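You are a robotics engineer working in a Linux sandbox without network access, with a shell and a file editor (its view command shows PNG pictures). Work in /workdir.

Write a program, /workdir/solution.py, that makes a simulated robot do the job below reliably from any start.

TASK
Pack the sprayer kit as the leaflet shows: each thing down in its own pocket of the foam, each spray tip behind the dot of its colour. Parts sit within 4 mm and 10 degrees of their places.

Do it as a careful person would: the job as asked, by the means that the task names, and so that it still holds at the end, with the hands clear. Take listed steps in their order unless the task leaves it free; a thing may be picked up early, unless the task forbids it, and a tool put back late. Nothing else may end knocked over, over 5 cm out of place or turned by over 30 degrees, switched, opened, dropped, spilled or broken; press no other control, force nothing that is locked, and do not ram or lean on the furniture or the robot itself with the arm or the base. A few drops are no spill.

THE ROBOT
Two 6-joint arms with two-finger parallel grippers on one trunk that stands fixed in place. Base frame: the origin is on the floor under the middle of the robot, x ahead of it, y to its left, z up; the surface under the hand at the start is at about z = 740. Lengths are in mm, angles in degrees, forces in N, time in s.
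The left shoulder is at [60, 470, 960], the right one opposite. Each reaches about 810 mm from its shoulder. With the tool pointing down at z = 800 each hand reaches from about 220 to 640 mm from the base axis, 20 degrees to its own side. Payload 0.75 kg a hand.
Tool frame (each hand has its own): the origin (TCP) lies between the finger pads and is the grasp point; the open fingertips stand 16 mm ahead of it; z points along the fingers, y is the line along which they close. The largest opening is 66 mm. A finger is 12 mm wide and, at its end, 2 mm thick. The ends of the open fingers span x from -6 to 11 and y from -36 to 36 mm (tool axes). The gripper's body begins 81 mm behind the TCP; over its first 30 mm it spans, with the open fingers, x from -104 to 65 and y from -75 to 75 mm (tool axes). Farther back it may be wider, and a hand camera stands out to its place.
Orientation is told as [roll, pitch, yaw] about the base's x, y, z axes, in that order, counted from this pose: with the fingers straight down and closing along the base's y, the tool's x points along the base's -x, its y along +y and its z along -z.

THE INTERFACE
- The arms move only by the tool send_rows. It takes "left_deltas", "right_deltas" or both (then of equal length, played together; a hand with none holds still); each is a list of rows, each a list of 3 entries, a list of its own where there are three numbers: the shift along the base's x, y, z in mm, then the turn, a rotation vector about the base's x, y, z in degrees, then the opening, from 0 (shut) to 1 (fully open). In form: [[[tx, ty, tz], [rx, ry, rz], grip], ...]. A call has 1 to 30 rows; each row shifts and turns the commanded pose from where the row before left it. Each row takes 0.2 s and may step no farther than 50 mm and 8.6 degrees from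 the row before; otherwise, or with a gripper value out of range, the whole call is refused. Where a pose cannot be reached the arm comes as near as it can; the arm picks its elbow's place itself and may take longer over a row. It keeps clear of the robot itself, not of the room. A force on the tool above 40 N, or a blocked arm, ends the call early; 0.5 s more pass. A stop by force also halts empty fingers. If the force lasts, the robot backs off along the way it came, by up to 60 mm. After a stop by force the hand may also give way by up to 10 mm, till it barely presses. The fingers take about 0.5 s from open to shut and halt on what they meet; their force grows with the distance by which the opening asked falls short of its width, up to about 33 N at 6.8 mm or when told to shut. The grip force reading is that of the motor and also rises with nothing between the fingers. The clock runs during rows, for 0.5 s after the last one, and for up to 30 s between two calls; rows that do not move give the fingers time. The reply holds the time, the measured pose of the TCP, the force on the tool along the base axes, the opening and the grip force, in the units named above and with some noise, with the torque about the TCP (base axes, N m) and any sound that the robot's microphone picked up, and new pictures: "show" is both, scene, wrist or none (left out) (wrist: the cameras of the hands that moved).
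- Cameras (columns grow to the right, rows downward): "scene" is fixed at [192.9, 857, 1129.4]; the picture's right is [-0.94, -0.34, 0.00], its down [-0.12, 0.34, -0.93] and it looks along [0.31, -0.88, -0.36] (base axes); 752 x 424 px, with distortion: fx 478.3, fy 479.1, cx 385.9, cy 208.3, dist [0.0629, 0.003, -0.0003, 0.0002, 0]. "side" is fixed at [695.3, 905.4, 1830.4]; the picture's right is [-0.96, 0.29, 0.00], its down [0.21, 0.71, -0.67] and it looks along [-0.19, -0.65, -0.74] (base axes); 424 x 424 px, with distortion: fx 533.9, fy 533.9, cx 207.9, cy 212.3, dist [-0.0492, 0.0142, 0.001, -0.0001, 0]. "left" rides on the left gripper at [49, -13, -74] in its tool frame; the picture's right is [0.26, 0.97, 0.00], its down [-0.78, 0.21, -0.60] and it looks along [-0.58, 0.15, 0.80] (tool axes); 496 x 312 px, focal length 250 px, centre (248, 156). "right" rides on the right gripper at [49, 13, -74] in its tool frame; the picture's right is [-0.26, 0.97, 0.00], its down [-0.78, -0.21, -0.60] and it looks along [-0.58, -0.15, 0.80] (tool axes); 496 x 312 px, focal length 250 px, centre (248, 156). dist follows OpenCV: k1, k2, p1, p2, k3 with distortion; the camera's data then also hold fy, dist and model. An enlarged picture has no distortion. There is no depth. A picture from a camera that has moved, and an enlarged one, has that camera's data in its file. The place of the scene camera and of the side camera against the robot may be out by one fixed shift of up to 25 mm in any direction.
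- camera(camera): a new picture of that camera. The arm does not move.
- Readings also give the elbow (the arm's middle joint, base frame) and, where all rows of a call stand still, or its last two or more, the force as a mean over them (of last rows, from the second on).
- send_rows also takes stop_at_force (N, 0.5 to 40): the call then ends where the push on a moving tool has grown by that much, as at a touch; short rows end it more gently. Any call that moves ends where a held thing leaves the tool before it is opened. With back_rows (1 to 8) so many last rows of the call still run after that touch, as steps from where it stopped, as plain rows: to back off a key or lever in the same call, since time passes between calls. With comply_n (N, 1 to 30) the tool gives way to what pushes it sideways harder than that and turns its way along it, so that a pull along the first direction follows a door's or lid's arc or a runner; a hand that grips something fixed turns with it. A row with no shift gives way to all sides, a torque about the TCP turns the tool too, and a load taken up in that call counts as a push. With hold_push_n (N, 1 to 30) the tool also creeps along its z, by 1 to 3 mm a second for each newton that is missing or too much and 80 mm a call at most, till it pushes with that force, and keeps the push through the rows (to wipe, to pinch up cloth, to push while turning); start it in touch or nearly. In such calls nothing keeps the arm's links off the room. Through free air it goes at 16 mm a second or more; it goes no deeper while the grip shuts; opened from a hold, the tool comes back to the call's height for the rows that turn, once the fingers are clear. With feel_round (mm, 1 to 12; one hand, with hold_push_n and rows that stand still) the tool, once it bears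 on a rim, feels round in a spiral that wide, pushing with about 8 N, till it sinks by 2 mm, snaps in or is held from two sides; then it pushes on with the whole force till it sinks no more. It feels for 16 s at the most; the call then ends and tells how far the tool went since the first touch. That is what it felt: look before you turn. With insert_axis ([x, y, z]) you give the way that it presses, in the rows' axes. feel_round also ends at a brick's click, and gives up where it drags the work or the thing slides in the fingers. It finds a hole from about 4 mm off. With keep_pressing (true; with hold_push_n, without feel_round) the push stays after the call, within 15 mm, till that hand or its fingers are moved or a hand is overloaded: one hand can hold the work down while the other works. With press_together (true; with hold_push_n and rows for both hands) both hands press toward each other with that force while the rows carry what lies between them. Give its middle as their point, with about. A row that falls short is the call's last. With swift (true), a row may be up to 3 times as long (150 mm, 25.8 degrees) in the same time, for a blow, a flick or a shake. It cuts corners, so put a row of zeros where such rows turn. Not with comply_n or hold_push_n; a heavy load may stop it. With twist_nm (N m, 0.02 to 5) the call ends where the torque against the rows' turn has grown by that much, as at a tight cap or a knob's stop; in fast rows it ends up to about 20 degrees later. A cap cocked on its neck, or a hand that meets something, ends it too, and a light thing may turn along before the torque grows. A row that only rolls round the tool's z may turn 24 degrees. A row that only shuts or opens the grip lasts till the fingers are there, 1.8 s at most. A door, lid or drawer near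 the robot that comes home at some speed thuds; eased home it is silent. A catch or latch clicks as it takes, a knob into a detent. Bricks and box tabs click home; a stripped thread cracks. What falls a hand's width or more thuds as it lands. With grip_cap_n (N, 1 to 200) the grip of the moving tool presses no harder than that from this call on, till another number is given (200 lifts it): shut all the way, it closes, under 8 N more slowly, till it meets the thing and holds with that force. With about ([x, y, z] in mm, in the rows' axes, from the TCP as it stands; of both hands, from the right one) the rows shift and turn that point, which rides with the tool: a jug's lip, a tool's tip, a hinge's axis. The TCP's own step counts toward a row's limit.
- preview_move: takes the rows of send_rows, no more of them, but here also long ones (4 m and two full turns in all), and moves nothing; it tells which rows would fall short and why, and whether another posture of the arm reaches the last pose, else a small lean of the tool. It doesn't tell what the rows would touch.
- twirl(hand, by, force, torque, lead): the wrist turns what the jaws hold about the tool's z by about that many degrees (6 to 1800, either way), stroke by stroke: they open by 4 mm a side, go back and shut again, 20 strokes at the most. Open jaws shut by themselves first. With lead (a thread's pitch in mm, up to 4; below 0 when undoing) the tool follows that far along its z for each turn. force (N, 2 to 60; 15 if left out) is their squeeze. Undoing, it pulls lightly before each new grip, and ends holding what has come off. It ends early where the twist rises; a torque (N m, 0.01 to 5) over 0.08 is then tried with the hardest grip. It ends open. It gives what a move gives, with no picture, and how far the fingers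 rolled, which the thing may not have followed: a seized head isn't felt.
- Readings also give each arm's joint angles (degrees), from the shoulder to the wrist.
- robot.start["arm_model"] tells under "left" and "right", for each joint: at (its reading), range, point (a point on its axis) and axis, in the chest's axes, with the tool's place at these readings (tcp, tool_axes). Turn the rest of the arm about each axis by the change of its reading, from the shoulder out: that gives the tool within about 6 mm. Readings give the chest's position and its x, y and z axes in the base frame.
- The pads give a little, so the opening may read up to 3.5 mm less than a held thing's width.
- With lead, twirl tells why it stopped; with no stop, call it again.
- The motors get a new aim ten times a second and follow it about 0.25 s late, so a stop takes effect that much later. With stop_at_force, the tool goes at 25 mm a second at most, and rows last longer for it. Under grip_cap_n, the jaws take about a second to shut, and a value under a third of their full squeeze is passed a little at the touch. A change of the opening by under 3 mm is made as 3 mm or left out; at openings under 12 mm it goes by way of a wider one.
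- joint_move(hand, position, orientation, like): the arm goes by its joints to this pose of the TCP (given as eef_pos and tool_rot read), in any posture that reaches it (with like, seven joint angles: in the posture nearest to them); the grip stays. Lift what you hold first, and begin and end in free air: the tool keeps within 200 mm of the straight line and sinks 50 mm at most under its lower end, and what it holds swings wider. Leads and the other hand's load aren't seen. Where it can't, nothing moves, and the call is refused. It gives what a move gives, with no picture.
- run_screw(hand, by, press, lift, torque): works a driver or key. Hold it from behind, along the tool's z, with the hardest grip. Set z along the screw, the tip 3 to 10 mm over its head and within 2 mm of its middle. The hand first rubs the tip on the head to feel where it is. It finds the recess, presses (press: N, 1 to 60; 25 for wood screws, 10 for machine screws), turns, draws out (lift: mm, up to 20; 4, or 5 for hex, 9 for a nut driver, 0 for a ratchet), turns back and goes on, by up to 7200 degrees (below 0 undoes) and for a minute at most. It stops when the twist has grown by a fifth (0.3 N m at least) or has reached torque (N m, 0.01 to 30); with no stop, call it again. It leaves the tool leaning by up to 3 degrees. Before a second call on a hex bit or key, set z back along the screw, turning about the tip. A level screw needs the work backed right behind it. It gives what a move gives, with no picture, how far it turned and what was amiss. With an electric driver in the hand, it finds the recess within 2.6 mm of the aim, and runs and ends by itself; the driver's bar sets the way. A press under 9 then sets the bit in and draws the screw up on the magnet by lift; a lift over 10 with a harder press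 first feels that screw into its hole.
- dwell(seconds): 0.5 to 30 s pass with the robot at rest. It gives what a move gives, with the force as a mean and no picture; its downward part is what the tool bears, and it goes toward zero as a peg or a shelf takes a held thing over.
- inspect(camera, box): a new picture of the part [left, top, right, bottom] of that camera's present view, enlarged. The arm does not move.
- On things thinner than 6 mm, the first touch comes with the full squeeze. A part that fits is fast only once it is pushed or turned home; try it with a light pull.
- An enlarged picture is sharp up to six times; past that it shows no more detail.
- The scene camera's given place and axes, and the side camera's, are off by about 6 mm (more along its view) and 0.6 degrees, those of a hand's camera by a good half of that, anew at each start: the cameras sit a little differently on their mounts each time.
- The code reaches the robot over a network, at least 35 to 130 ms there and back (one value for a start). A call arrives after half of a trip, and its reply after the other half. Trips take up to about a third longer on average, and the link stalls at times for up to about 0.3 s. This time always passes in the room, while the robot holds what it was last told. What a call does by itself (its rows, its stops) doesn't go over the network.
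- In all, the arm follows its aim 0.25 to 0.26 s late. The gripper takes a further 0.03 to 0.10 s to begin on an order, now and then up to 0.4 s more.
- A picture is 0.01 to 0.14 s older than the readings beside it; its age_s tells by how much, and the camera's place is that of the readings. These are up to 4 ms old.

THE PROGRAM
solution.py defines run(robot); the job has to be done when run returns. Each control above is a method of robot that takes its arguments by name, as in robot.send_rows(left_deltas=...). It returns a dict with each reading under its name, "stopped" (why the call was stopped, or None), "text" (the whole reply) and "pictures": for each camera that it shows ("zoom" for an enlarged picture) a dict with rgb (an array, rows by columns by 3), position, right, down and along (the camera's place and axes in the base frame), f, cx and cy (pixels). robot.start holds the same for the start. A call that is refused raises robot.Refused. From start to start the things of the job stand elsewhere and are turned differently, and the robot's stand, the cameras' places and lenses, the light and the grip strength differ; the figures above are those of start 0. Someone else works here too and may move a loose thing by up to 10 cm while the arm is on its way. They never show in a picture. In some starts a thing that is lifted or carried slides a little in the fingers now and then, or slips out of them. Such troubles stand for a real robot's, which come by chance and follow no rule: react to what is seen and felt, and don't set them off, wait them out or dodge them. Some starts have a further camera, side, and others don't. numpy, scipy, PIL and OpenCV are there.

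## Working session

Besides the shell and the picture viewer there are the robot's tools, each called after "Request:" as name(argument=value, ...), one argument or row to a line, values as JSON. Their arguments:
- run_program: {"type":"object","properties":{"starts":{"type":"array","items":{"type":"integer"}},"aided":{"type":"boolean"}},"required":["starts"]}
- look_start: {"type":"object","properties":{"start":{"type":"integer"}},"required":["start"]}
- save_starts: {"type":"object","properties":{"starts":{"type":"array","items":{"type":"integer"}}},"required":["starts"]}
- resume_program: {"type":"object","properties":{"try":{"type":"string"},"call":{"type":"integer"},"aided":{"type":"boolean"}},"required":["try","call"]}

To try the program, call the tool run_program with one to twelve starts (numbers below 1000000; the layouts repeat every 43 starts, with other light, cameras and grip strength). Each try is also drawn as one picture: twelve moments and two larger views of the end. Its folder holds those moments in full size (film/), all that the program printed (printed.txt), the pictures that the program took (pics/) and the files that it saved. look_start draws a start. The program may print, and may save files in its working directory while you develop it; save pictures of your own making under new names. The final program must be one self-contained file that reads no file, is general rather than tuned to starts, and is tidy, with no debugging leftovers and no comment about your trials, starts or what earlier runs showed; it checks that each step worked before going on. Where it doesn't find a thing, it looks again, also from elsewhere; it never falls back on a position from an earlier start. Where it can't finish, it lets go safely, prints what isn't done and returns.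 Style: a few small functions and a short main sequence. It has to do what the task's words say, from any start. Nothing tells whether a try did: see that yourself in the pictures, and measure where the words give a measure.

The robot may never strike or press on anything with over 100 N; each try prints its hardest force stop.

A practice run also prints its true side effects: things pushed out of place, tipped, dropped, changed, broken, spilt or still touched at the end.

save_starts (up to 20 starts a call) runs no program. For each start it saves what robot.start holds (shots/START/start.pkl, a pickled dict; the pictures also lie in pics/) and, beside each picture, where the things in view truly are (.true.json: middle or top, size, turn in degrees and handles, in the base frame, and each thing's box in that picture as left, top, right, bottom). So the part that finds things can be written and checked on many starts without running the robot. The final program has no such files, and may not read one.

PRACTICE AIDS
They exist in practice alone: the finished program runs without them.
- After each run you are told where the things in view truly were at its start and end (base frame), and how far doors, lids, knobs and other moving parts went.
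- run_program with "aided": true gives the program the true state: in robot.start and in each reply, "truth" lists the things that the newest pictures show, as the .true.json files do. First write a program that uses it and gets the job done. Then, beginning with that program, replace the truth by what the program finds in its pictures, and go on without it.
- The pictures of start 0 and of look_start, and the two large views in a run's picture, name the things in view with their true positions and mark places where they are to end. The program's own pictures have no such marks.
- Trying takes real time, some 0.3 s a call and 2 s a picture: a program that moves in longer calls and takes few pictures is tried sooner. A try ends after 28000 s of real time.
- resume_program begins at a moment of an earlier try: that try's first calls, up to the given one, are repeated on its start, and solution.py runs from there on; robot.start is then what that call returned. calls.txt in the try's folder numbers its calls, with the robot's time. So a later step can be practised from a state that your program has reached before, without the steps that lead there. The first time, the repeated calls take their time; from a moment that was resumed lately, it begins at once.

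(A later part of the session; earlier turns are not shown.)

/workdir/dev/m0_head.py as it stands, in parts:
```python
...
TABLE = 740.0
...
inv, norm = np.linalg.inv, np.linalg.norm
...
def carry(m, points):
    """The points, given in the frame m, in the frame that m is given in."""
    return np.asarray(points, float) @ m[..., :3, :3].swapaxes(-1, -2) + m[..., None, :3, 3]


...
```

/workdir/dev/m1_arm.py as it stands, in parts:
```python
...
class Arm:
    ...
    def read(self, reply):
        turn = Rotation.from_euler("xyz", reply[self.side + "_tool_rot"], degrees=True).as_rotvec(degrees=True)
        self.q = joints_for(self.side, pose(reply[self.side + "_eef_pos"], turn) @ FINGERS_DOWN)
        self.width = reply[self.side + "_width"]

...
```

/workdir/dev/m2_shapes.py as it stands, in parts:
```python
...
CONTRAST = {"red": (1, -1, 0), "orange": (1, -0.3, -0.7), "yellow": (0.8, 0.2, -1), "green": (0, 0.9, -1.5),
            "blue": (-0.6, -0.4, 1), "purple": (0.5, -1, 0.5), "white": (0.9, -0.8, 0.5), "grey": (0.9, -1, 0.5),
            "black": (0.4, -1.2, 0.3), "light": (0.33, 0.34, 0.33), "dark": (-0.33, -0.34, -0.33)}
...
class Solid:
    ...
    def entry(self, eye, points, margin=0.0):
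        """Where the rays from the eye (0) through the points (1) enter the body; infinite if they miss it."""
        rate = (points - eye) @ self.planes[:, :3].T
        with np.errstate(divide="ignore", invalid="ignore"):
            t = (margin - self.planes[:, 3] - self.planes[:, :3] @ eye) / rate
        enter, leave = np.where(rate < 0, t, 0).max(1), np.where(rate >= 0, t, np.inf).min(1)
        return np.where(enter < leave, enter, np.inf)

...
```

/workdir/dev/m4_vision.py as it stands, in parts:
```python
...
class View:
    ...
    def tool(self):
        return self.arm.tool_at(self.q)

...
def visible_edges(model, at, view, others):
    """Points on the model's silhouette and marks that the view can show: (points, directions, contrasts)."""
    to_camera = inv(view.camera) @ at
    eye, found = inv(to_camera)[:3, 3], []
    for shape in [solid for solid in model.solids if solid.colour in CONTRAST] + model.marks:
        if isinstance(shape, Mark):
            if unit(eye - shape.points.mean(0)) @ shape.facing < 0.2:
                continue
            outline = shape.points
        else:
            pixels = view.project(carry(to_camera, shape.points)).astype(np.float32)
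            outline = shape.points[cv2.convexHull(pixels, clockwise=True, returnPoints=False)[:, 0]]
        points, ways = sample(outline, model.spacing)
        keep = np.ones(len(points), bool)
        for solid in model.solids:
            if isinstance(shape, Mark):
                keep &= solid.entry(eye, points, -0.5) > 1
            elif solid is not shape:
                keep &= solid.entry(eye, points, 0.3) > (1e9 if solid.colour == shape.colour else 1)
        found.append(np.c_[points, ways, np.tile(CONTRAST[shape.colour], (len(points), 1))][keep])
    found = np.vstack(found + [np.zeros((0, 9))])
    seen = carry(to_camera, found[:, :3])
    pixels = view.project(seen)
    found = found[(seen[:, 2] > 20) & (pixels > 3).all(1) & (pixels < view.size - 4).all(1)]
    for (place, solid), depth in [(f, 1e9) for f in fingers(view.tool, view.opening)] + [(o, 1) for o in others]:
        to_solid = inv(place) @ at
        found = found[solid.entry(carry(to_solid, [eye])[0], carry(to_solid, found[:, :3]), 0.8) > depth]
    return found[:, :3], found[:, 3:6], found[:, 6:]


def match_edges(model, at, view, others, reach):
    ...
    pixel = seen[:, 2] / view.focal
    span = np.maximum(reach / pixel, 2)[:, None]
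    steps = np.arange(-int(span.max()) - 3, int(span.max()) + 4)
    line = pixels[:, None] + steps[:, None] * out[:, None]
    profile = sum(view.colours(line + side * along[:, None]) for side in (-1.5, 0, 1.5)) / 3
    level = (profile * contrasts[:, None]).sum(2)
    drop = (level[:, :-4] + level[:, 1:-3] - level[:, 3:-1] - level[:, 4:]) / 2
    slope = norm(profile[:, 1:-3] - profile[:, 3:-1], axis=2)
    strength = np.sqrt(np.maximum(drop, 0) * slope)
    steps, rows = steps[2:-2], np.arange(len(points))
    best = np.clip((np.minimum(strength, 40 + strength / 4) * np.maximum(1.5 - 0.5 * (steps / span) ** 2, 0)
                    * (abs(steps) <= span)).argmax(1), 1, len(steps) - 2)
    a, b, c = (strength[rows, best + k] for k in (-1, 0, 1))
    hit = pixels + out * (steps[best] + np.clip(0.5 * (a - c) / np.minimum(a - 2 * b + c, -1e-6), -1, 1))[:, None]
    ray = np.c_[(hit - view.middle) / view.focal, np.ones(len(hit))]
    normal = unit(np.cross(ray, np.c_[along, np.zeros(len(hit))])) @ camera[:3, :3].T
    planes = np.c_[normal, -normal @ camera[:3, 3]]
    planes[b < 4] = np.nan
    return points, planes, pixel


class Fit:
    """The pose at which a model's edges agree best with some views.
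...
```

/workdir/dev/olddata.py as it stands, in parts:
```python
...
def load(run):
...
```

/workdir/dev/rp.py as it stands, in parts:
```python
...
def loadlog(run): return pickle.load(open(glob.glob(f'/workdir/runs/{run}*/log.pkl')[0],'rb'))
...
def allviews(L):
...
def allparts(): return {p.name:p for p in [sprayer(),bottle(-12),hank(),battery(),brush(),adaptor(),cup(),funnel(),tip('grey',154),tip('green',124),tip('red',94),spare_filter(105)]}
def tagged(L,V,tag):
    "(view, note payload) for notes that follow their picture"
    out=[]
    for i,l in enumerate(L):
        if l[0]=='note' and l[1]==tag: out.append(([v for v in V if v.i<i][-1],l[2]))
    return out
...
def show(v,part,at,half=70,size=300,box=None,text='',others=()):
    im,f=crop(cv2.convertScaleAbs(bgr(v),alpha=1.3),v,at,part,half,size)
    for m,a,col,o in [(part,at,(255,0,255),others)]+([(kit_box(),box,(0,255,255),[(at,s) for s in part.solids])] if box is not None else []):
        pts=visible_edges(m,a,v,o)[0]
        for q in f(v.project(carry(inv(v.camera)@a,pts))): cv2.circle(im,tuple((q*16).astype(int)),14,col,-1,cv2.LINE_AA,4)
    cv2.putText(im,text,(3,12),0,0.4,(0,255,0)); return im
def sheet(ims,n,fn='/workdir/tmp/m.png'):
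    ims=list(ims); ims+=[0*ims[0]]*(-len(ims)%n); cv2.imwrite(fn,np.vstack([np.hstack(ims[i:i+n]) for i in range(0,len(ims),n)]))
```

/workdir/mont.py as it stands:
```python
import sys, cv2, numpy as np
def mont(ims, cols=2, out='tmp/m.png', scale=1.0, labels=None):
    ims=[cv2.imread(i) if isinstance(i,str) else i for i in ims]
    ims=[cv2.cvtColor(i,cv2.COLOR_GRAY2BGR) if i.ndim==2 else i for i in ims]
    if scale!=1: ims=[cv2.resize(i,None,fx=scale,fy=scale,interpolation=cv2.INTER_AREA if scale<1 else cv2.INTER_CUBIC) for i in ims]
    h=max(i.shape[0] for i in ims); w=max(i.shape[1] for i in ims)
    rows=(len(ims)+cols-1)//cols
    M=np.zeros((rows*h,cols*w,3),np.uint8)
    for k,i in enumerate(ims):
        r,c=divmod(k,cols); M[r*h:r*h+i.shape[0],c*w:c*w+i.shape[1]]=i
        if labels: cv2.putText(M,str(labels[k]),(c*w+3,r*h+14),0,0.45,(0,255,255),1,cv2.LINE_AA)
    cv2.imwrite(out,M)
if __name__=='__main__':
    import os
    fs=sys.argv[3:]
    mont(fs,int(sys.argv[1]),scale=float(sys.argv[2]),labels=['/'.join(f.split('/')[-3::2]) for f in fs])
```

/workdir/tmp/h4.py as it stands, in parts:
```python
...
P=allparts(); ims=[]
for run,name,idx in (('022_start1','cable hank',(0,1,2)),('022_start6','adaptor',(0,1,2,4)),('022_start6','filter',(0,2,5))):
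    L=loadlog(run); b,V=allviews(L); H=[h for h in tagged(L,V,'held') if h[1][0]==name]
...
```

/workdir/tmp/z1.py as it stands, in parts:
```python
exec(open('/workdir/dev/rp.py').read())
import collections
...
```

View /workdir/tmp/m.png

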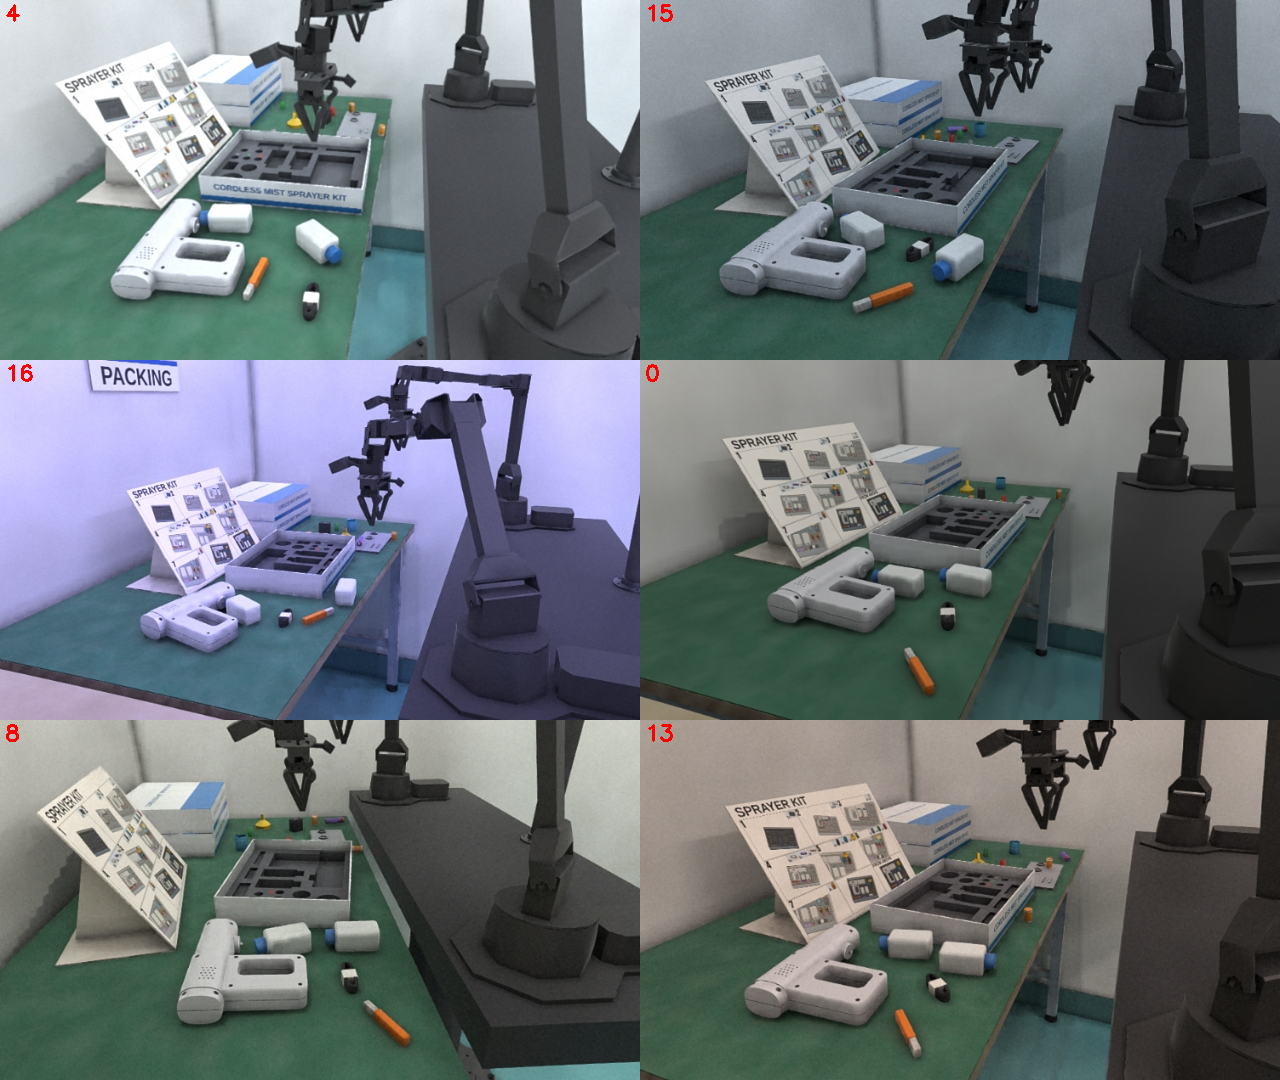

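```bash
cd /workdir && cat > tmp/h1.py <<'EOF'
exec(open('/workdir/dev/rp.py').read())
import collections
src=open('/workdir/dev/m4_vision.py').read().replace("np.maximum(drop, 0) * slope","np.maximum(drop, -REV[0] * drop) * slope")
REV=[0]; exec(src)
P=allparts(); data=[]
for run in ['021_start7','022_start1/','022_start5','022_start6','022_start9','022_start10','022_start12']:
    L=pickle.load(open(f'/workdir/runs/{run}/log.pkl','rb')); b,V=allviews(L); held=None
    for i,l in enumerate(L):
        if l[0]!='note' or l[1] not in('grip','held'): continue
        v=[v for v in V if v.i<i][-1]; p=P[l[2][0]]
        if l[1]=='grip': held=inv(v.tool)@l[2][2]; k=0; continue
        if k<3:
            qs=[]
            for REV[0] in (0,0.3,1):
                f=Fit(p,v.tool@held,[v],(0.2,)*6,(1,1),axes=v.tool,pivot=v.tool[:3,3]); qs.append(f.quality)
            data.append((p.name,run,i,k,qs))
        k+=1
for n in P:
    for k in (0,1,2):
        Q=np.array([d[4] for d in data if d[0]==n and d[3]==k])
        print(n,k,len(Q),' | '.join(str(np.sort(Q[:,j])[[0,min(1,len(Q)-1),len(Q)//2]]) for j in range(3)))
EOF
python3 tmp/h1.py; grep -h "close q" -B1 runs/02[12]*/say.txt | awk '/cost/{n=$1" "$2} /close/{print n,$3}' | sed 's/ left//;s/ right//' | sort | awk '{k=$1; if(NF==3)k=$1$2; a[k]=a[k]" "$NF} END{for(k in a)print k,a[k]}' | cut -c1-120
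```

```text
battery  0.87 0.89 0.93 0.94 0.97 0.97 0.99 0.99 1.00 1.00
sprayer  0.69 0.69 0.72 0.73 0.76 0.76 0.78 0.79 0.80 0.81 0.81 0.82
funnel  0.92 0.93 0.95 0.95 0.98 0.99 0.99 1.00 1.00 1.00
cablehank  0.13 0.90 0.91 0.92 0.92 0.92 0.93 0.93 0.94 0.95 0.95 0.95 0.96 0.99
adaptor  0.46 0.51 0.86 0.87 0.91 0.92 0.92 0.92 0.97 0.98 0.98 1.00
greentip  0.92 0.94 0.95 0.95 0.95 0.96 0.96 0.99 0.99 1.00
redtip  0.96 0.96 0.97 0.98 0.98 0.98 0.99 0.99 0.99 0.99
cup  0.87 0.91 0.93 0.96 0.97 0.99 1.00 1.00 1.00 1.00
greytip  0.97 0.97 0.98 0.98 0.98 0.98 0.99 0.99 0.99 1.00
filter  0.59 0.61 0.63 0.63 0.72 0.72 0.74 0.85 0.88 0.92 0.95 0.99 0.99 0.99 0.99 0.99 0.99 1.00 1.00 1.00
brush  0.96 0.97 0.97 0.97 0.97 0.98 0.99 0.99 1.00 1.00
bottle  0.03 0.94 0.98 0.98 0.98 0.99 0.99 0.99 0.99 1.00 1.00 1.00 1.00 1.00 1.00 1.00 1.00 1.00 1.00 1.00 1.00 1.00 1.Traceback (most recent call last):
  File "/workdir/tmp/h1.py", line 12, in <module>
    if k<3:
       ^
NameError: name 'k' is not defined
```

```bash
cd /workdir && sed -i "s/b,V=allviews(L); held=None/b,V=allviews(L); held=None; k=99/" tmp/h1.py && python3 tmp/h1.py
```

```text
sprayer 0 6 [0.47 0.73 0.81] | [0.73 0.75 0.79] | [0.73 0.75 0.81]
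sprayer 1 6 [0.52 0.55 0.64] | [0.61 0.64 0.76] | [0.68 0.7  0.76]
sprayer 2 6 [0.55 0.7  0.74] | [0.63 0.73 0.74] | [0.65 0.73 0.75]
bottle 0 16 [0.91 0.91 0.99] | [0.93 0.97 1.  ] | [0.93 0.97 1.  ]
bottle 1 16 [0.24 0.41 0.81] | [0.27 0.5  0.96] | [0.32 0.46 0.96]
bottle 2 16 [0.28 0.36 0.93] | [0.33 0.41 0.96] | [0.38 0.48 0.95]
cable hank 0 6 [0.65 0.86 0.87] | [0.69 0.87 0.87] | [0.8  0.87 0.87]
cable hank 1 6 [0.72 0.74 0.76] | [0.76 0.76 0.79] | [0.77 0.8  0.82]
cable hank 2 6 [0.34 0.44 0.53] | [0.68 0.71 0.86] | [0.73 0.79 0.86]
battery 0 5 [0.58 0.83 0.91] | [0.58 0.83 0.91] | [0.58 0.83 0.93]
battery 1 5 [0.56 0.82 0.92] | [0.56 0.82 0.93] | [0.56 0.82 0.97]
battery 2 5 [0.55 0.8  0.95] | [0.55 0.8  0.96] | [0.55 0.8  1.  ]
brush 0 5 [0.93 0.95 0.95] | [0.93 0.95 0.95] | [0.92 0.93 0.95]
brush 1 5 [0.9  0.91 0.94] | [0.91 0.94 0.94] | [0.9  0.94 0.94]
brush 2 5 [0.92 0.93 0.96] | [0.93 0.94 0.96] | [0.93 0.94 0.96]
adaptor 0 4 [0.75 0.88 0.94] | [0.75 0.94 0.97] | [0.75 0.94 0.98]
adaptor 1 4 [0.7  0.76 0.86] | [0.7  0.77 0.96] | [0.69 0.77 0.94]
adaptor 2 4 [0.73 0.73 0.86] | [0.73 0.78 0.92] | [0.72 0.78 0.94]
cup 0 5 [0.58 0.85 0.86] | [0.67 0.85 0.89] | [0.69 0.84 0.88]
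cup 1 5 [0.81 0.86 0.88] | [0.81 0.86 0.88] | [0.76 0.85 0.88]
cup 2 5 [0.82 0.87 0.88] | [0.82 0.85 0.87] | [0.8  0.81 0.84]
funnel 0 5 [0.95 0.98 1.  ] | [0.95 0.98 1.  ] | [0.95 0.98 1.  ]
funnel 1 5 [0.95 1.   1.  ] | [0.95 1.   1.  ] | [0.94 1.   1.  ]
funnel 2 5 [0.99 1.   1.  ] | [0.99 1.   1.  ] | [0.99 1.   1.  ]
grey tip 0 5 [0.65 0.78 0.78] | [0.9  0.94 0.96] | [0.92 0.93 0.94]
grey tip 1 5 [0.36 0.39 0.48] | [0.84 0.86 0.87] | [0.86 0.91 0.91]
grey tip 2 5 [0.54 0.63 0.66] | [0.85 0.91 0.91] | [0.86 0.91 0.92]
green tip 0 5 [0.69 0.8  0.81] | [0.81 0.95 0.96] | [0.81 0.96 0.96]
green tip 1 5 [0.62 0.77 0.79] | [0.74 0.83 0.93] | [0.78 0.87 0.93]
green tip 2 5 [0.62 0.67 0.76] | [0.72 0.84 0.9 ] | [0.77 0.93 0.93]
red tip 0 5 [0.78 0.78 0.82] | [0.93 0.94 0.95] | [0.94 0.95 0.96]
red tip 1 5 [0.77 0.77 0.78] | [0.89 0.91 0.92] | [0.9  0.91 0.92]
red tip 2 5 [0.79 0.81 0.82] | [0.94 0.95 0.95] | [0.95 0.96 0.97]
filter 0 10 [0.48 0.76 1.  ] | [0.48 0.76 1.  ] | [0.48 0.76 1.  ]
filter 1 10 [0.45 0.67 1.  ] | [0.45 0.67 1.  ] | [0.45 0.67 1.  ]
filter 2 10 [0.7  0.72 0.96] | [0.7  0.72 0.96] | [0.7  0.72 0.96]
```

```bash
cd /workdir && sed -i 's/np.maximum(drop, 0) \* slope/np.maximum(drop, -0.3 * drop) * slope/' dev/m4_vision.py && cat > tmp/h2.py <<'EOF'
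exec(open('/workdir/dev/rp.py').read())
P=allparts(); data=[]
for run in ['022_start1/','022_start5','022_start6','022_start9','022_start10','022_start12']:
    L=pickle.load(open(f'/workdir/runs/{run}/log.pkl','rb')); b,V=allviews(L); held=None; k=99
    for i,l in enumerate(L):
        if l[0]!='note' or l[1] not in('grip','held'): continue
        v=[v for v in V if v.i<i][-1]; p=P[l[2][0]]
        if l[1]=='grip': held=inv(v.tool)@l[2][2]; k=0; continue
        if k<3:
            f=Fit(p,v.tool@held,[v],(0.2,)*6,(1,1),axes=v.tool,pivot=v.tool[:3,3])
            if f.quality<0.72 and k!=2: data.append(show(v,p,v.tool@held,half=130 if p.name in('sprayer','bottle') else 75,size=260,text='%s %s k%d q%.2f'%(run[4:],p.name,k,f.quality)))
        k+=1
print(len(data)); sheet(data[:20],5)
EOF
python3 tmp/h2.py
```

```text
14
```

View /workdir/tmp/m.png

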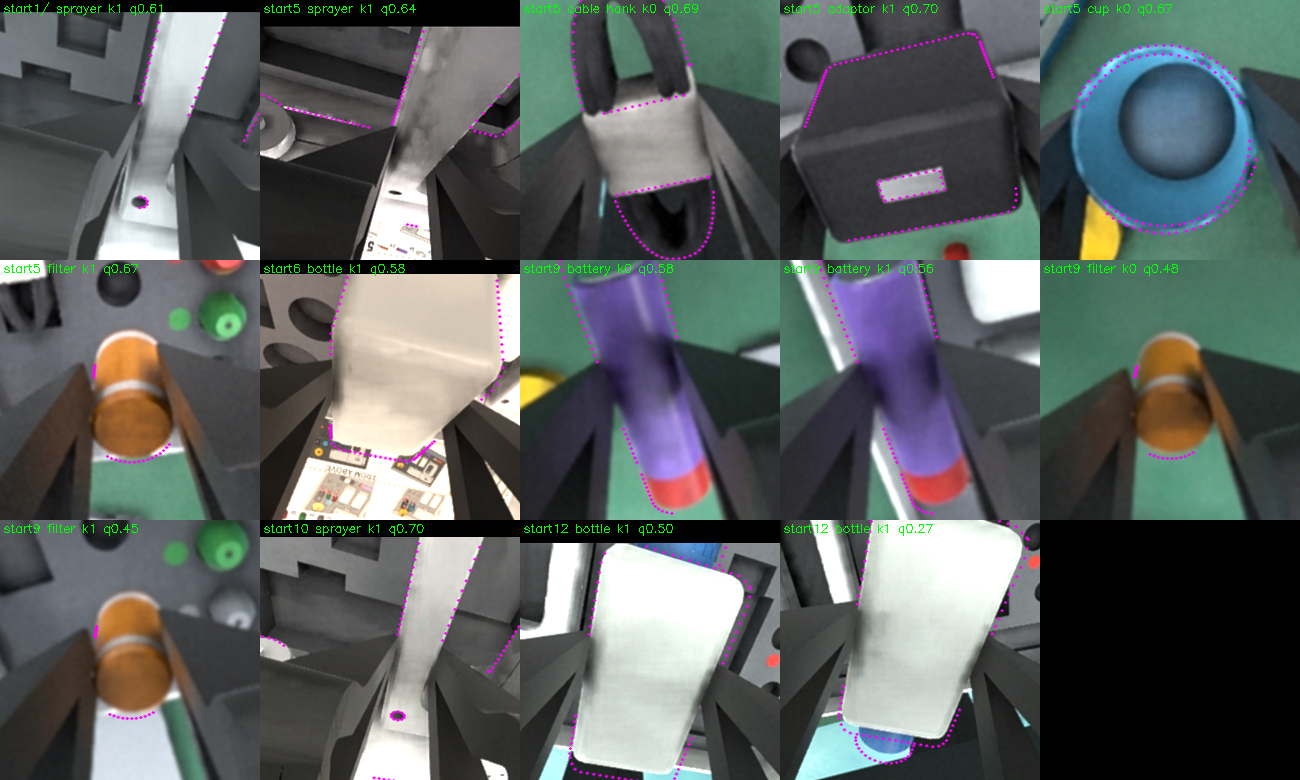

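```bash
cd /workdir && grep -n -A22 "^funnel" runs/023_start7/say.txt | grep -E "funnel|grip|close" | cut -c1-160 | head -30; grep -h "  grip " runs/02[23]*/say.txt | awk '{split($2,a,"/"); d[a[2]]=d[a[2]]" "a[1]} END{for(k in d)print k,":",d[k]}' | cut -c1-200; grep -h "  box " runs/022*/say.txt | awk '{print $3,$5}' | sort -n | head -40 | tr '\n' ';'; grep -h TROUBLE runs/02*/printed.txt runs/019*/printed.txt | sort | uniq -c | cut -c1-250
```

```text
101:funnel right cost 1 total 1 pitch 15
102-  close q 0.66 n 101 [ 0.4 -0.6  0.3  0.2  0.4 -1.5]
103-  close q 0.63 n 92 [ 5.6 -4.6 -6.8  0.1  0.  -1.7]
104-  grip 18.1/11.0 q 0.44 n 52 [-1.3 -1.1  0.1  0.   0.   0.3] [-0.2 -0.2  0.1]
105-TROUBLE the fingers did not close properly on the funnel
106:funnel right cost 1 total 1 pitch 15
107-  close q 0.67 n 99 [ 0.7 -1.1  0.2  0.3  0.5  0.9]
108-  close q 0.60 n 87 [ 4.7 -4.5 -6.5 -0.2 -0.3  2.1]
109-  grip 17.9/11.0 q 0.47 n 56 [-0.6 -1.3  0.1  0.   0.   0.1] [ 0.5 -0.1 -0.2]
110-TROUBLE the fingers did not close properly on the funnel
111:funnel right cost 1 total 1 pitch 15
112-  close q 0.67 n 100 [ 0.2  0.3  0.9 -0.6 -0.2  3.2]
113-  close q 0.59 n 86 [ 1.7  6.4 -6.5 -0.1  0.3  1. ]
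114-  grip 15.5/11.0 q 0.50 n 58 [ 1.7 -0.7  0.   0.1 -0.  -0.1] [-1.2 -0.1  0.2]
115-TROUBLE the fingers did not close properly on the funnel
116:funnel right cost 1 total 1 pitch 15
117-  close q 0.87 n 129 [-0.4 -0.4  0.8  0.1  0.3  0.1]
118-  close q 0.68 n 101 [ 7.9 -6.3 -8.8  0.3  0.2  2.5]
119-  grip 3.6/11.0 q 0.15 n 15 [-1.8  2.1 -0.   0.   0.  -0.1] [-1.9 -0.5 -0.6]
120-TROUBLE the fingers did not close properly on the funnel
121:funnel right cost 1 total 1 pitch 15
122-  close q 0.85 n 127 [-0.3 -0.6  1.3  0.2  0.4  0.6]
123-  close q 0.58 n 84 [ 4.  -3.4 -5.3 -0.2 -0.1 -2.1]
124-  grip 12.0/11.0 q 0.33 n 32 [ 0.2 -1.1  0.  -0.  -0.  -0.2] [ 0.9 -0.6 -0.2]
132-  close q 1.00 n 155 [-1.3 -0.3  2.   0.1  0.3  0. ]
133-  close q 0.93 n 146 [ 0.6 -0.2 -0.   0.  -0.8 -2.1]
134-  grip 16.5/17.9 q 0.85 n 78 [ 0.4 -0.5 -0.1 -0.  -0.3  1.3] [0.1 0.1 0.2]
143-  close q 0.98 n 152 [ 0.7 -0.1  0.   0.1  0.1  0.2]
37.0 :  36.2 36.3 36.3 35.9 35.5 35.6 35.4
18.0 :  16.5 16.7 16.7 16.7 16.7 16.7 16.5 16.5 16.5 16.6 16.3 16.3 16.4 16.6 16.6 16.5 16.2 16.5 16.5 16.4 16.4 16.2
44.2 :  42.8 42.8 42.9 42.9 42.9 42.8 42.8 42.8 42.9 42.9 42.9 42.9 42.8 42.8 42.8 42.8 42.9 42.9 42.8 42.8
17.9 :  16.5 16.5 16.5 16.4 16.4 16.4 16.5 16.5 16.5 16.6 16.6 16.6 16.6 16.6 16.6 16.5 16.5 16.5 16.5 16.5 16.4
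11.0 :  10.3 10.2 9.9 10.3 10.1 10.5 18.1 17.9 15.5 3.6 12.0
40.0 :  38.9 38.7 38.9 39.1
25.8 :  25.1 24.8 25.0
24.0 :  22.8 23.0 22.9 22.8 22.8 22.8 23.0 22.8
14.3 :  14.6 14.6 14.6 14.4 14.5 14.5 14.6 14.6
12.2 :  11.1 10.8 10.8 10.8 10.7 11.1 10.9
0.00 0;0.00 0;0.00 0;0.00 0;0.00 0;0.00 0;0.00 0;0.00 0;0.00 0;0.60 81;0.62 176;0.63 99;0.67 141;0.67 40;0.68 117;0.68 144;0.68 32;0.69 100;0.69 64;0.71 150;0.71 242;0.72 116;0.72 148;0.72 189;0.72 33;0.73 16;0.74 121;0.74 165;0.74 178;0.75 132;0.75 188;0.75 36;0.75 74;0.75 84;0.76 107;0.76 182;0.76 231;0.76 81;0.77 238;0.77 251;      1 TROUBLE the adaptor is not where it was
      9 TROUBLE the adaptor is nowhere to be seen
      3 TROUBLE the bottle is not where it was
      7 TROUBLE the bottle is nowhere to be seen
      1 TROUBLE the cable hank is not where it was
      4 TROUBLE the fingers did not close properly on the funnel
      1 TROUBLE the right arm was stopped: stopped in row 1 (right hand): the force on the tool passed its limit at 40 N (the readings are from after the stop); the commanded pose is now the measured one
      1 TROUBLE the right arm was stopped: stopped in row 3 (right hand): the held thing left the tool; the commanded pose is now the measured one
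      1 TROUBLE the right arm was stopped: stopped in row 9 (right hand): the held thing left the tool; the commanded pose is now the measured one
```

```bash
cd /workdir && cat > tmp/h3.py <<'EOF'
exec(open('/workdir/dev/rp.py').read())
P=allparts(); L=loadlog('023_start7'); b,V=allviews(L)
ims=[show(v,P[x[0]],x[2],half=90,size=320) for v,x in tagged(L,V,'close') if x[0]=='funnel']
sheet(ims[:8],4)
EOF
python3 tmp/h3.py; sed -n 88,100p runs/023_start7/say.txt | cut -c1-200
```

```text
  sag [ 2.   0.2 -6.2 -5.6  2.7  6.8]
  sag [ 0.1 -0.2 -0.  -0.  -0.1  0.1]
cup right cost 0 total 0 pitch 10
  close q 0.84 n 171 [-0.2 -1.   1.3 -0.1 -0.4  1.7]
  close q 0.91 n 185 [ 0.3 -0.3 -0.3 -0.3 -0.4 -4.5]
  grip 35.4/37.0 q 0.95 n 138 [ 0.6 -1.2 -0.   0.1 -0.1 -0.5] [-1.3 -0.5  0.1]
  box  q 0.70 n 120 [-2.6  1.1 -0.3  0.1  0.2 -0. ]
     (-0.0 1.8 -8.1|0)(0.1 1.6 -7.2|1)(0.1 1.1 -4.8|1)(0.4 1.0 -3.5|1)(-0.1 0.6 -3.3|3)(-0.6 0.2 -2.7|5) [ 0.2  0.4 -0.4]
FEEL cup 20.0 [  1.1  -0.  -19.5] [  2.7   1.4 -11.1] stopped in row 3 (right hand): it sank and bears again, or is held from two sides; the commanded pose is now the measured one 773.3 0]] | stops so
     (2.7 1.4 -9.1|0)(2.0 1.3 -9.1|2)(1.6 0.5 -10.2|5)(0.5 -0.2 -8.9|6) [-0.5  1.1  0.1]
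  short 8.1
  sag [ 0.  -0.1 -3.1  0.1  2.6 -0.1]
  sag [ 0.  -0.4  0.2 -0.  -0.2  0.2]
```

View /workdir/tmp/m.png

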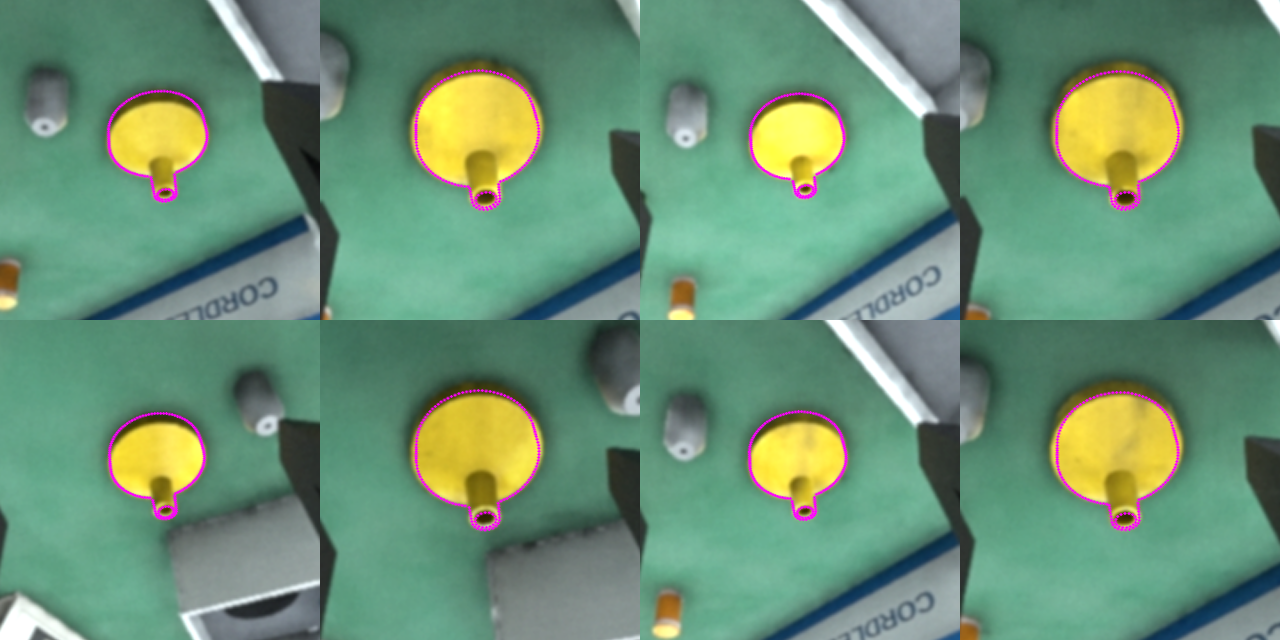

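```bash
cd /workdir && cat > tmp/b1.py <<'EOF'
exec(open('/workdir/dev/rp.py').read())
P=allparts(); cases=[]
for run in ['022_start1/','022_start5','022_start6','022_start9','022_start10','022_start12','023_start7','023_start10']:
    L=pickle.load(open(f'/workdir/runs/{run}/log.pkl','rb')); b,V=allviews(L)
    for a in b.arms: a.robot=None
    for v,x in tagged(L,V,'close'):
        v.rgb=v.rgb.astype(np.float16); cases.append((run,v,x[0],x[1],x[2]))
pickle.dump(cases,open('/workdir/tmp/close.pkl','wb')); print(len(cases))
EOF
python3 tmp/b1.py; cat > tmp/b2.py <<'EOF'
exec(open('/workdir/dev/rp.py').read())
cases=pickle.load(open('/workdir/tmp/close.pkl','rb'))
for c in cases: c[1].rgb=c[1].rgb.astype(np.float32)
def bench(label):
    P=allparts(); R={}
    for run,v,n,guess,old in cases:
        f=Fit(P[n],guess,[v],(8,8,3,1,1,8),(8,5,3,2,1))
        z=carry(f.pose,P[n].points)[:,2].min()-TABLE
        R.setdefault(n,[]).append((f.quality,z-min((0,8,59),key=lambda l:abs(l-z))))
    print(label)
    for n,r in R.items():
        r=np.array(r); print('  %-11s'%n,np.sort(r[:,0])[[0,1,2,3,len(r)//4,len(r)//2]],'z',np.percentile(r[:,1],[0,16,50,84,100]).round(1))
if __name__=='__main__': bench('now')
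EOF
python3 tmp/b2.py
```

```text
230
now
  sprayer     [0.66 0.69 0.7  0.72 0.73 0.78] z [0.2 1.1 1.6 2.1 2.7]
  bottle      [0.04 0.31 0.45 0.94 0.99 1.  ] z [-1.4 -0.6  0.2  0.7  9. ]
  cable hank  [0.18 0.75 0.76 0.91 0.92 0.96] z [-2.2 -1.1  0.9  1.5  5.6]
  battery     [0.87 0.87 0.87 0.91 0.93 0.97] z [-0.8  0.2  1.5  2.5 20.4]
  brush       [0.96 0.96 0.97 0.97 0.97 0.98] z [-1.7 -0.7  0.4  1.4  2.4]
  adaptor     [0.45 0.51 0.65 0.67 0.86 0.95] z [-2.8 -1.4 -0.7  0.5  8.2]
  cup         [0.83 0.84 0.84 0.91 0.91 0.95] z [-0.5  0.7  1.2  1.6  3. ]
  funnel      [0.58 0.59 0.6  0.64 0.67 0.93] z [-8.2 -5.2  0.7  2.2  2.8]
  grey tip    [0.93 0.97 0.98 0.98 0.98 0.99] z [-3.5  0.6  1.7  2.1  3.2]
  green tip   [0.9  0.92 0.93 0.93 0.93 0.96] z [-0.8 -0.4  0.3  1.9  2.6]
  red tip     [0.95 0.96 0.97 0.97 0.97 0.98] z [-1.1 -0.1  1.1  1.9  2.6]
  filter      [0.95 0.97 0.98 0.98 1.   1.  ] z [-3.9 -3.1 -1.3  2.1  3.5]
```

```bash
cd /workdir && cat > tmp/b3.py <<'EOF'
exec(open('/workdir/tmp/b2.py').read().split("if __name__")[0])
base=open('/workdir/dev/m4_vision.py').read()
def variant(c,k,lo):
    s=base.replace("    steps, rows = steps[2:-2]","""    shade = (np.log(profile + %g) * contrasts[:, None]).sum(2)
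    gate = np.clip(abs(shade[:, :-4] - shade[:, 4:]) / %g, %g, 1)
    steps, rows = steps[2:-2]"""%(c,k,lo)).replace("(np.minimum(strength, 40 + strength / 4) *","(gate * np.minimum(strength, 40 + strength / 4) *")
    exec(s,globals()); bench('gate %g %g %g'%(c,k,lo))
variant(25,0.8,0.1); variant(10,1.5,0.1)
EOF
python3 tmp/b3.py
```

```text
gate 25 0.8 0.1
  sprayer     [0.66 0.69 0.7  0.71 0.73 0.78] z [0.2 1.1 1.6 2.1 2.7]
  bottle      [0.07 0.32 0.49 0.92 0.99 1.  ] z [-1.4 -0.6  0.2  0.7 13. ]
  cable hank  [0.19 0.75 0.76 0.91 0.91 0.93] z [-2.1 -1.1  0.9  1.5  7. ]
  battery     [0.74 0.86 0.87 0.87 0.87 0.97] z [-3.6 -0.3  1.2  2.6 20.5]
  brush       [0.96 0.96 0.96 0.96 0.96 0.98] z [-1.3 -0.6  0.3  1.4  2.5]
  adaptor     [0.45 0.49 0.62 0.86 0.93 0.95] z [-2.8 -1.4 -0.3  0.6  8.3]
  cup         [0.78 0.8  0.82 0.82 0.82 0.93] z [-3.   0.1  1.2  1.5  3.2]
  funnel      [0.8  0.83 0.83 0.83 0.85 0.95] z [-0.5  0.6  1.1  2.2  2.8]
  grey tip    [0.93 0.96 0.97 0.97 0.97 0.98] z [-0.   0.8  1.9  2.9  3.2]
  green tip   [0.81 0.84 0.88 0.9  0.9  0.92] z [-3.3 -0.3  0.3  1.8  2.2]
  red tip     [0.95 0.96 0.96 0.97 0.97 0.98] z [-1.1 -0.1  1.1  1.9  2.6]
  filter      [0.95 0.96 0.97 0.97 1.   1.  ] z [-3.9 -3.1 -1.3  2.   3.5]
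gate 10 1.5 0.1
  sprayer     [0.66 0.69 0.7  0.72 0.73 0.78] z [0.2 1.1 1.6 2.1 2.7]
  bottle      [0.03 0.32 0.5  0.92 0.99 1.  ] z [-1.4 -0.6  0.2  0.7 14.4]
  cable hank  [0.19 0.75 0.75 0.91 0.91 0.94] z [-2.1 -1.1  0.9  1.5  5.8]
  battery     [0.86 0.86 0.87 0.87 0.92 0.98] z [-1.9  0.2  1.5  2.9 20.4]
  brush       [0.96 0.96 0.96 0.96 0.96 0.98] z [-1.4 -0.7  0.3  1.4  2.4]
  adaptor     [0.45 0.5  0.64 0.67 0.86 0.96] z [-2.8 -1.4 -0.7  0.7  8.1]
  cup         [0.78 0.8  0.82 0.83 0.83 0.94] z [-3.2 -0.   1.2  1.5  3.2]
  funnel      [0.83 0.84 0.84 0.85 0.87 0.95] z [-0.5 -0.2  1.   2.1  2.8]
  grey tip    [0.93 0.97 0.97 0.97 0.97 0.98] z [-0.   0.8  1.8  2.8  3.2]
  green tip   [0.81 0.83 0.85 0.87 0.87 0.91] z [-1.9 -0.2  0.3  1.9  2.3]
  red tip     [0.95 0.96 0.96 0.97 0.97 0.98] z [-1.1 -0.1  1.1  1.9  2.6]
  filter      [0.95 0.95 0.96 0.97 1.   1.  ] z [-3.9 -3.1 -1.4  2.   3.5]
```

```bash
cd /workdir && cat > tmp/b3.py <<'EOF'
exec(open('/workdir/tmp/b2.py').read().split("if __name__")[0])
base=open('/workdir/dev/m4_vision.py').read()
def variant(c,k,lo):
    s=base.replace("    steps, rows = steps[2:-2]","""    shade = (np.log(profile + %g) * contrasts[:, None]).sum(2)
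    gate = np.clip(abs(shade[:, :-4] - shade[:, 4:]) / %g, %g, 1) if reach>2 else 1
    steps, rows = steps[2:-2]"""%(c,k,lo)).replace("(np.minimum(strength, 40 + strength / 4) *","(gate * np.minimum(strength, 40 + strength / 4) *")
    exec(s,globals()); bench('gate %g %g %g'%(c,k,lo))
variant(20,1,0.1)
P=allparts(); ims=[]
for run,v,n,guess,old in cases:
    f=Fit(P[n],guess,[v],(8,8,3,1,1,8),(8,5,3,2,1))
    if f.quality<0.88 and n!='funnel' and (n!='sprayer' or f.quality<0.7): ims.append(show(v,P[n],f.pose,half=70 if n!='sprayer' else 160,size=260,text='%s %s q%.2f'%(run[4:],n,f.quality)))
print(len(ims)); sheet(ims[:20],5)
EOF
python3 tmp/b3.py
```

```text
gate 20 1 0.1
  sprayer     [0.67 0.69 0.7  0.72 0.73 0.78] z [0.2 1.1 1.6 2.1 2.7]
  bottle      [0.07 0.32 0.47 0.94 0.99 1.  ] z [-1.4 -0.6  0.2  0.7 13.3]
  cable hank  [0.2  0.74 0.76 0.91 0.92 0.95] z [-2.2 -1.1  0.9  1.5  6.2]
  battery     [0.87 0.87 0.87 0.88 0.93 0.99] z [-1.1  0.2  1.5  2.6 20.4]
  brush       [0.96 0.96 0.97 0.97 0.97 0.98] z [-1.7 -0.7  0.4  1.4  2.4]
  adaptor     [0.46 0.51 0.64 0.67 0.86 0.96] z [-2.8 -1.4 -0.6  0.6  9.3]
  cup         [0.84 0.87 0.91 0.92 0.92 0.95] z [-2.4 -0.1  1.1  1.6  3.3]
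  funnel      [0.82 0.85 0.86 0.86 0.87 0.93] z [-0.5  0.8  1.1  2.2  2.8]
  grey tip    [0.93 0.97 0.97 0.98 0.98 0.99] z [-0.   0.7  1.9  2.9  3.4]
  green tip   [0.9  0.91 0.93 0.93 0.93 0.96] z [-1.2 -0.3  0.3  1.8  2.2]
  red tip     [0.95 0.96 0.97 0.97 0.97 0.98] z [-1.2 -0.1  1.1  1.9  2.6]
  filter      [0.95 0.97 0.98 0.98 1.   1.  ] z [-3.9 -3.1 -1.4  2.1  3.5]
18
```

View /workdir/tmp/m.png

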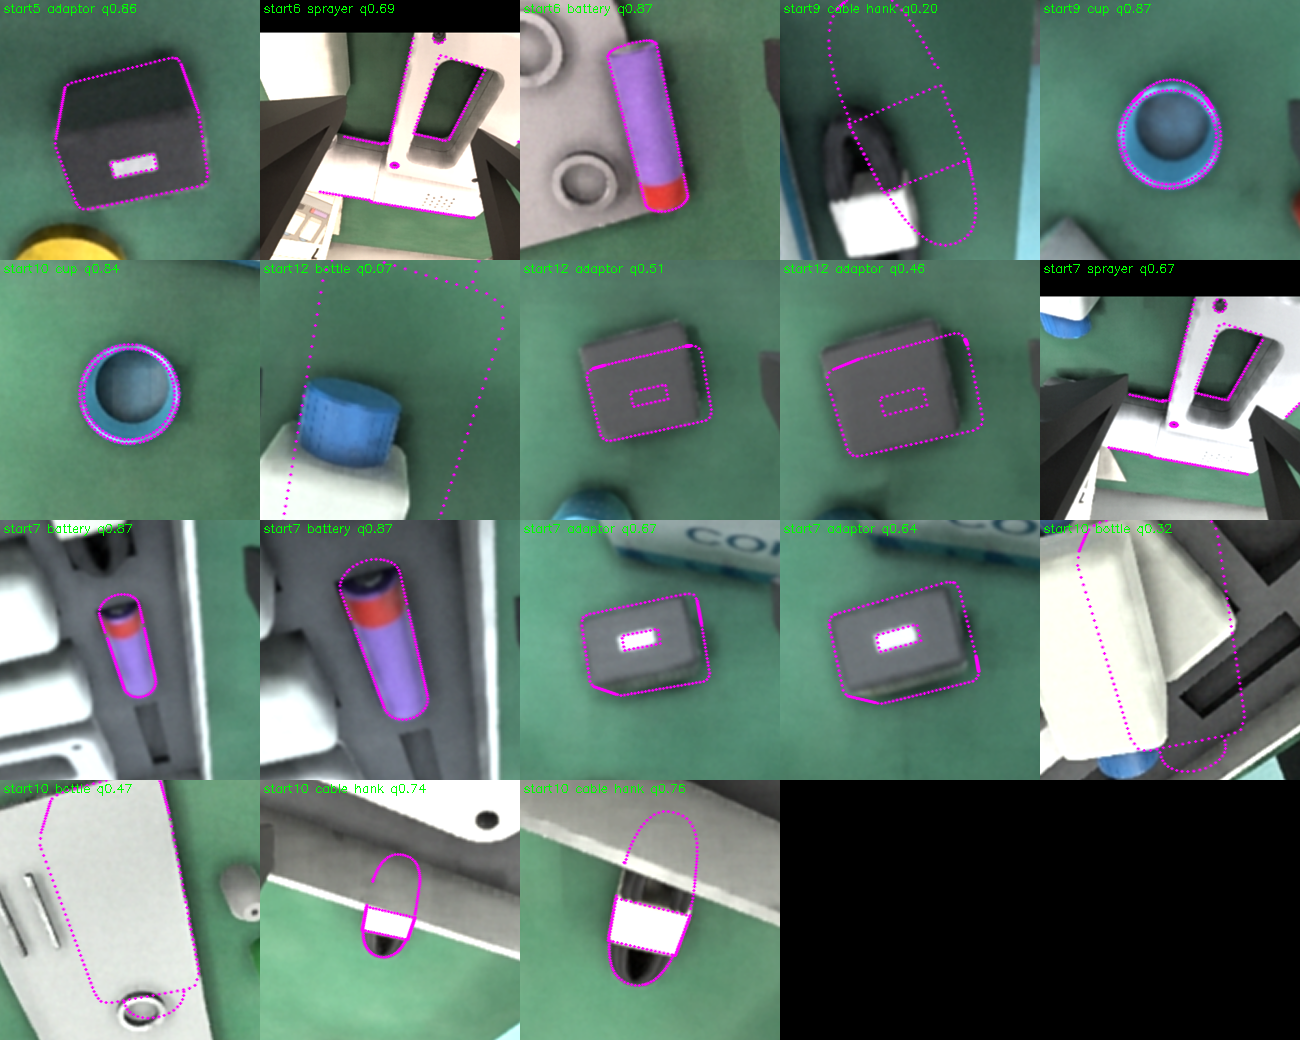

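```bash
cd /workdir && python3 - <<'EOF'
s=open('dev/m4_vision.py').read()
s=s.replace("""    steps, rows = steps[2:-2], np.arange(len(points))
    best = np.clip((np.minimum(strength, 40 + strength / 4) * np.maximum(1.5 - 0.5 * (steps / span) ** 2, 0)
                    * (abs(steps) <= span)).argmax(1), 1, len(steps) - 2)
""","""    steps, rows = steps[2:-2], np.arange(len(points))
    appeal = np.minimum(strength, 40 + strength / 4) * (1.5 - 0.5 * (steps / span) ** 2) * (abs(steps) <= span)
    if reach > 2:
        tint = (np.log(profile + 20) * contrasts[:, None]).sum(2)
        appeal *= np.clip(abs(tint[:, :-4] - tint[:, 4:]), 0.1, 1)
    best = np.clip(appeal.argmax(1), 1, len(steps) - 2)
""").replace("solid.entry(eye, points, 0.3) > (1e9","solid.entry(eye, points, 0.15) > (1e9")
open('dev/m4_vision.py','w').write(s)
EOF
cat > tmp/b3.py <<'EOF'
exec(open('/workdir/tmp/b2.py').read().split("if __name__")[0])
bench('base')
cases=[c for c in cases if c[2] in('adaptor','cable hank')]
for w in [(0.55,-1.15,0.4),(0.7,-1.3,0.5),(0.9,-1.7,0.6)]:
    CONTRAST['black']=w; bench(str(w))
EOF
python3 tmp/b3.py; cat > tmp/h4.py <<'EOF'
exec(open('/workdir/dev/rp.py').read())
P=allparts(); ims=[]
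for run in ('023_start7','023_start10'):
    L=loadlog(run); b,V=allviews(L)
    for tag in('close','grip'):
        for v,x in tagged(L,V,tag):
            if x[0]=='filter':
                f=Fit(P['filter'],x[2],[v],(3,3,3,1,1,8),(3,2,1))
                ims.append(show(v,P[x[0]],f.pose,half=55,size=260,text='%.2f z%.1f'%(f.quality,carry(f.pose,P['filter'].points)[:,2].min())))
sheet(ims[:15],5)
EOF
python3 tmp/h4.py
```

```text
base
  sprayer     [0.67 0.69 0.7  0.71 0.73 0.78] z [0.2 1.1 1.6 2.1 2.7]
  bottle      [0.07 0.32 0.47 0.94 1.   1.  ] z [-1.4 -0.6  0.2  0.7 13.3]
  cable hank  [0.18 0.69 0.77 0.92 0.93 0.95] z [-2.2 -0.9  0.8  1.3  7.1]
  battery     [0.87 0.88 0.88 0.93 0.95 0.99] z [-0.6  0.2  1.5  2.6 20.4]
  brush       [0.96 0.96 0.97 0.97 0.97 0.98] z [-1.7 -0.7  0.3  1.4  2.4]
  adaptor     [0.46 0.51 0.64 0.67 0.86 0.96] z [-2.8 -1.4 -0.6  0.6  9.3]
  cup         [0.84 0.87 0.91 0.92 0.92 0.95] z [-2.4 -0.1  1.1  1.6  3.3]
  funnel      [0.82 0.85 0.86 0.86 0.87 0.93] z [-0.5  0.8  1.1  2.2  2.8]
  grey tip    [0.93 0.97 0.97 0.98 0.98 0.99] z [-0.   0.7  1.9  2.9  3.4]
  green tip   [0.9  0.91 0.93 0.93 0.93 0.96] z [-1.2 -0.3  0.3  1.8  2.2]
  red tip     [0.95 0.96 0.97 0.97 0.97 0.98] z [-1.2 -0.1  1.1  1.9  2.6]
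  filter      [0.75 0.76 0.78 0.78 0.86 0.94] z [-4.6 -3.1 -2.4  2.9  3.9]
(0.55, -1.15, 0.4)
  cable hank  [0.19 0.67 0.77 0.95 0.95 0.97] z [-2.3 -0.9  0.8  1.3  8.9]
  adaptor     [0.45 0.53 0.86 0.92 0.93 0.97] z [-3.4 -2.1 -0.5  0.2  8.3]
(0.7, -1.3, 0.5)
  cable hank  [0.18 0.66 0.76 0.94 0.95 0.97] z [-2.  -0.9  0.7  1.3  8.6]
  adaptor     [0.54 0.54 0.87 0.96 0.96 0.98] z [-5.5 -2.4 -0.6  0.1  1.6]
(0.9, -1.7, 0.6)
  cable hank  [0.17 0.68 0.77 0.94 0.94 0.97] z [-2.3 -0.9  0.7  1.3  7. ]
  adaptor     [0.54 0.54 0.89 0.94 0.96 0.98] z [-5.4 -2.5 -0.7  0.   1.5]
```

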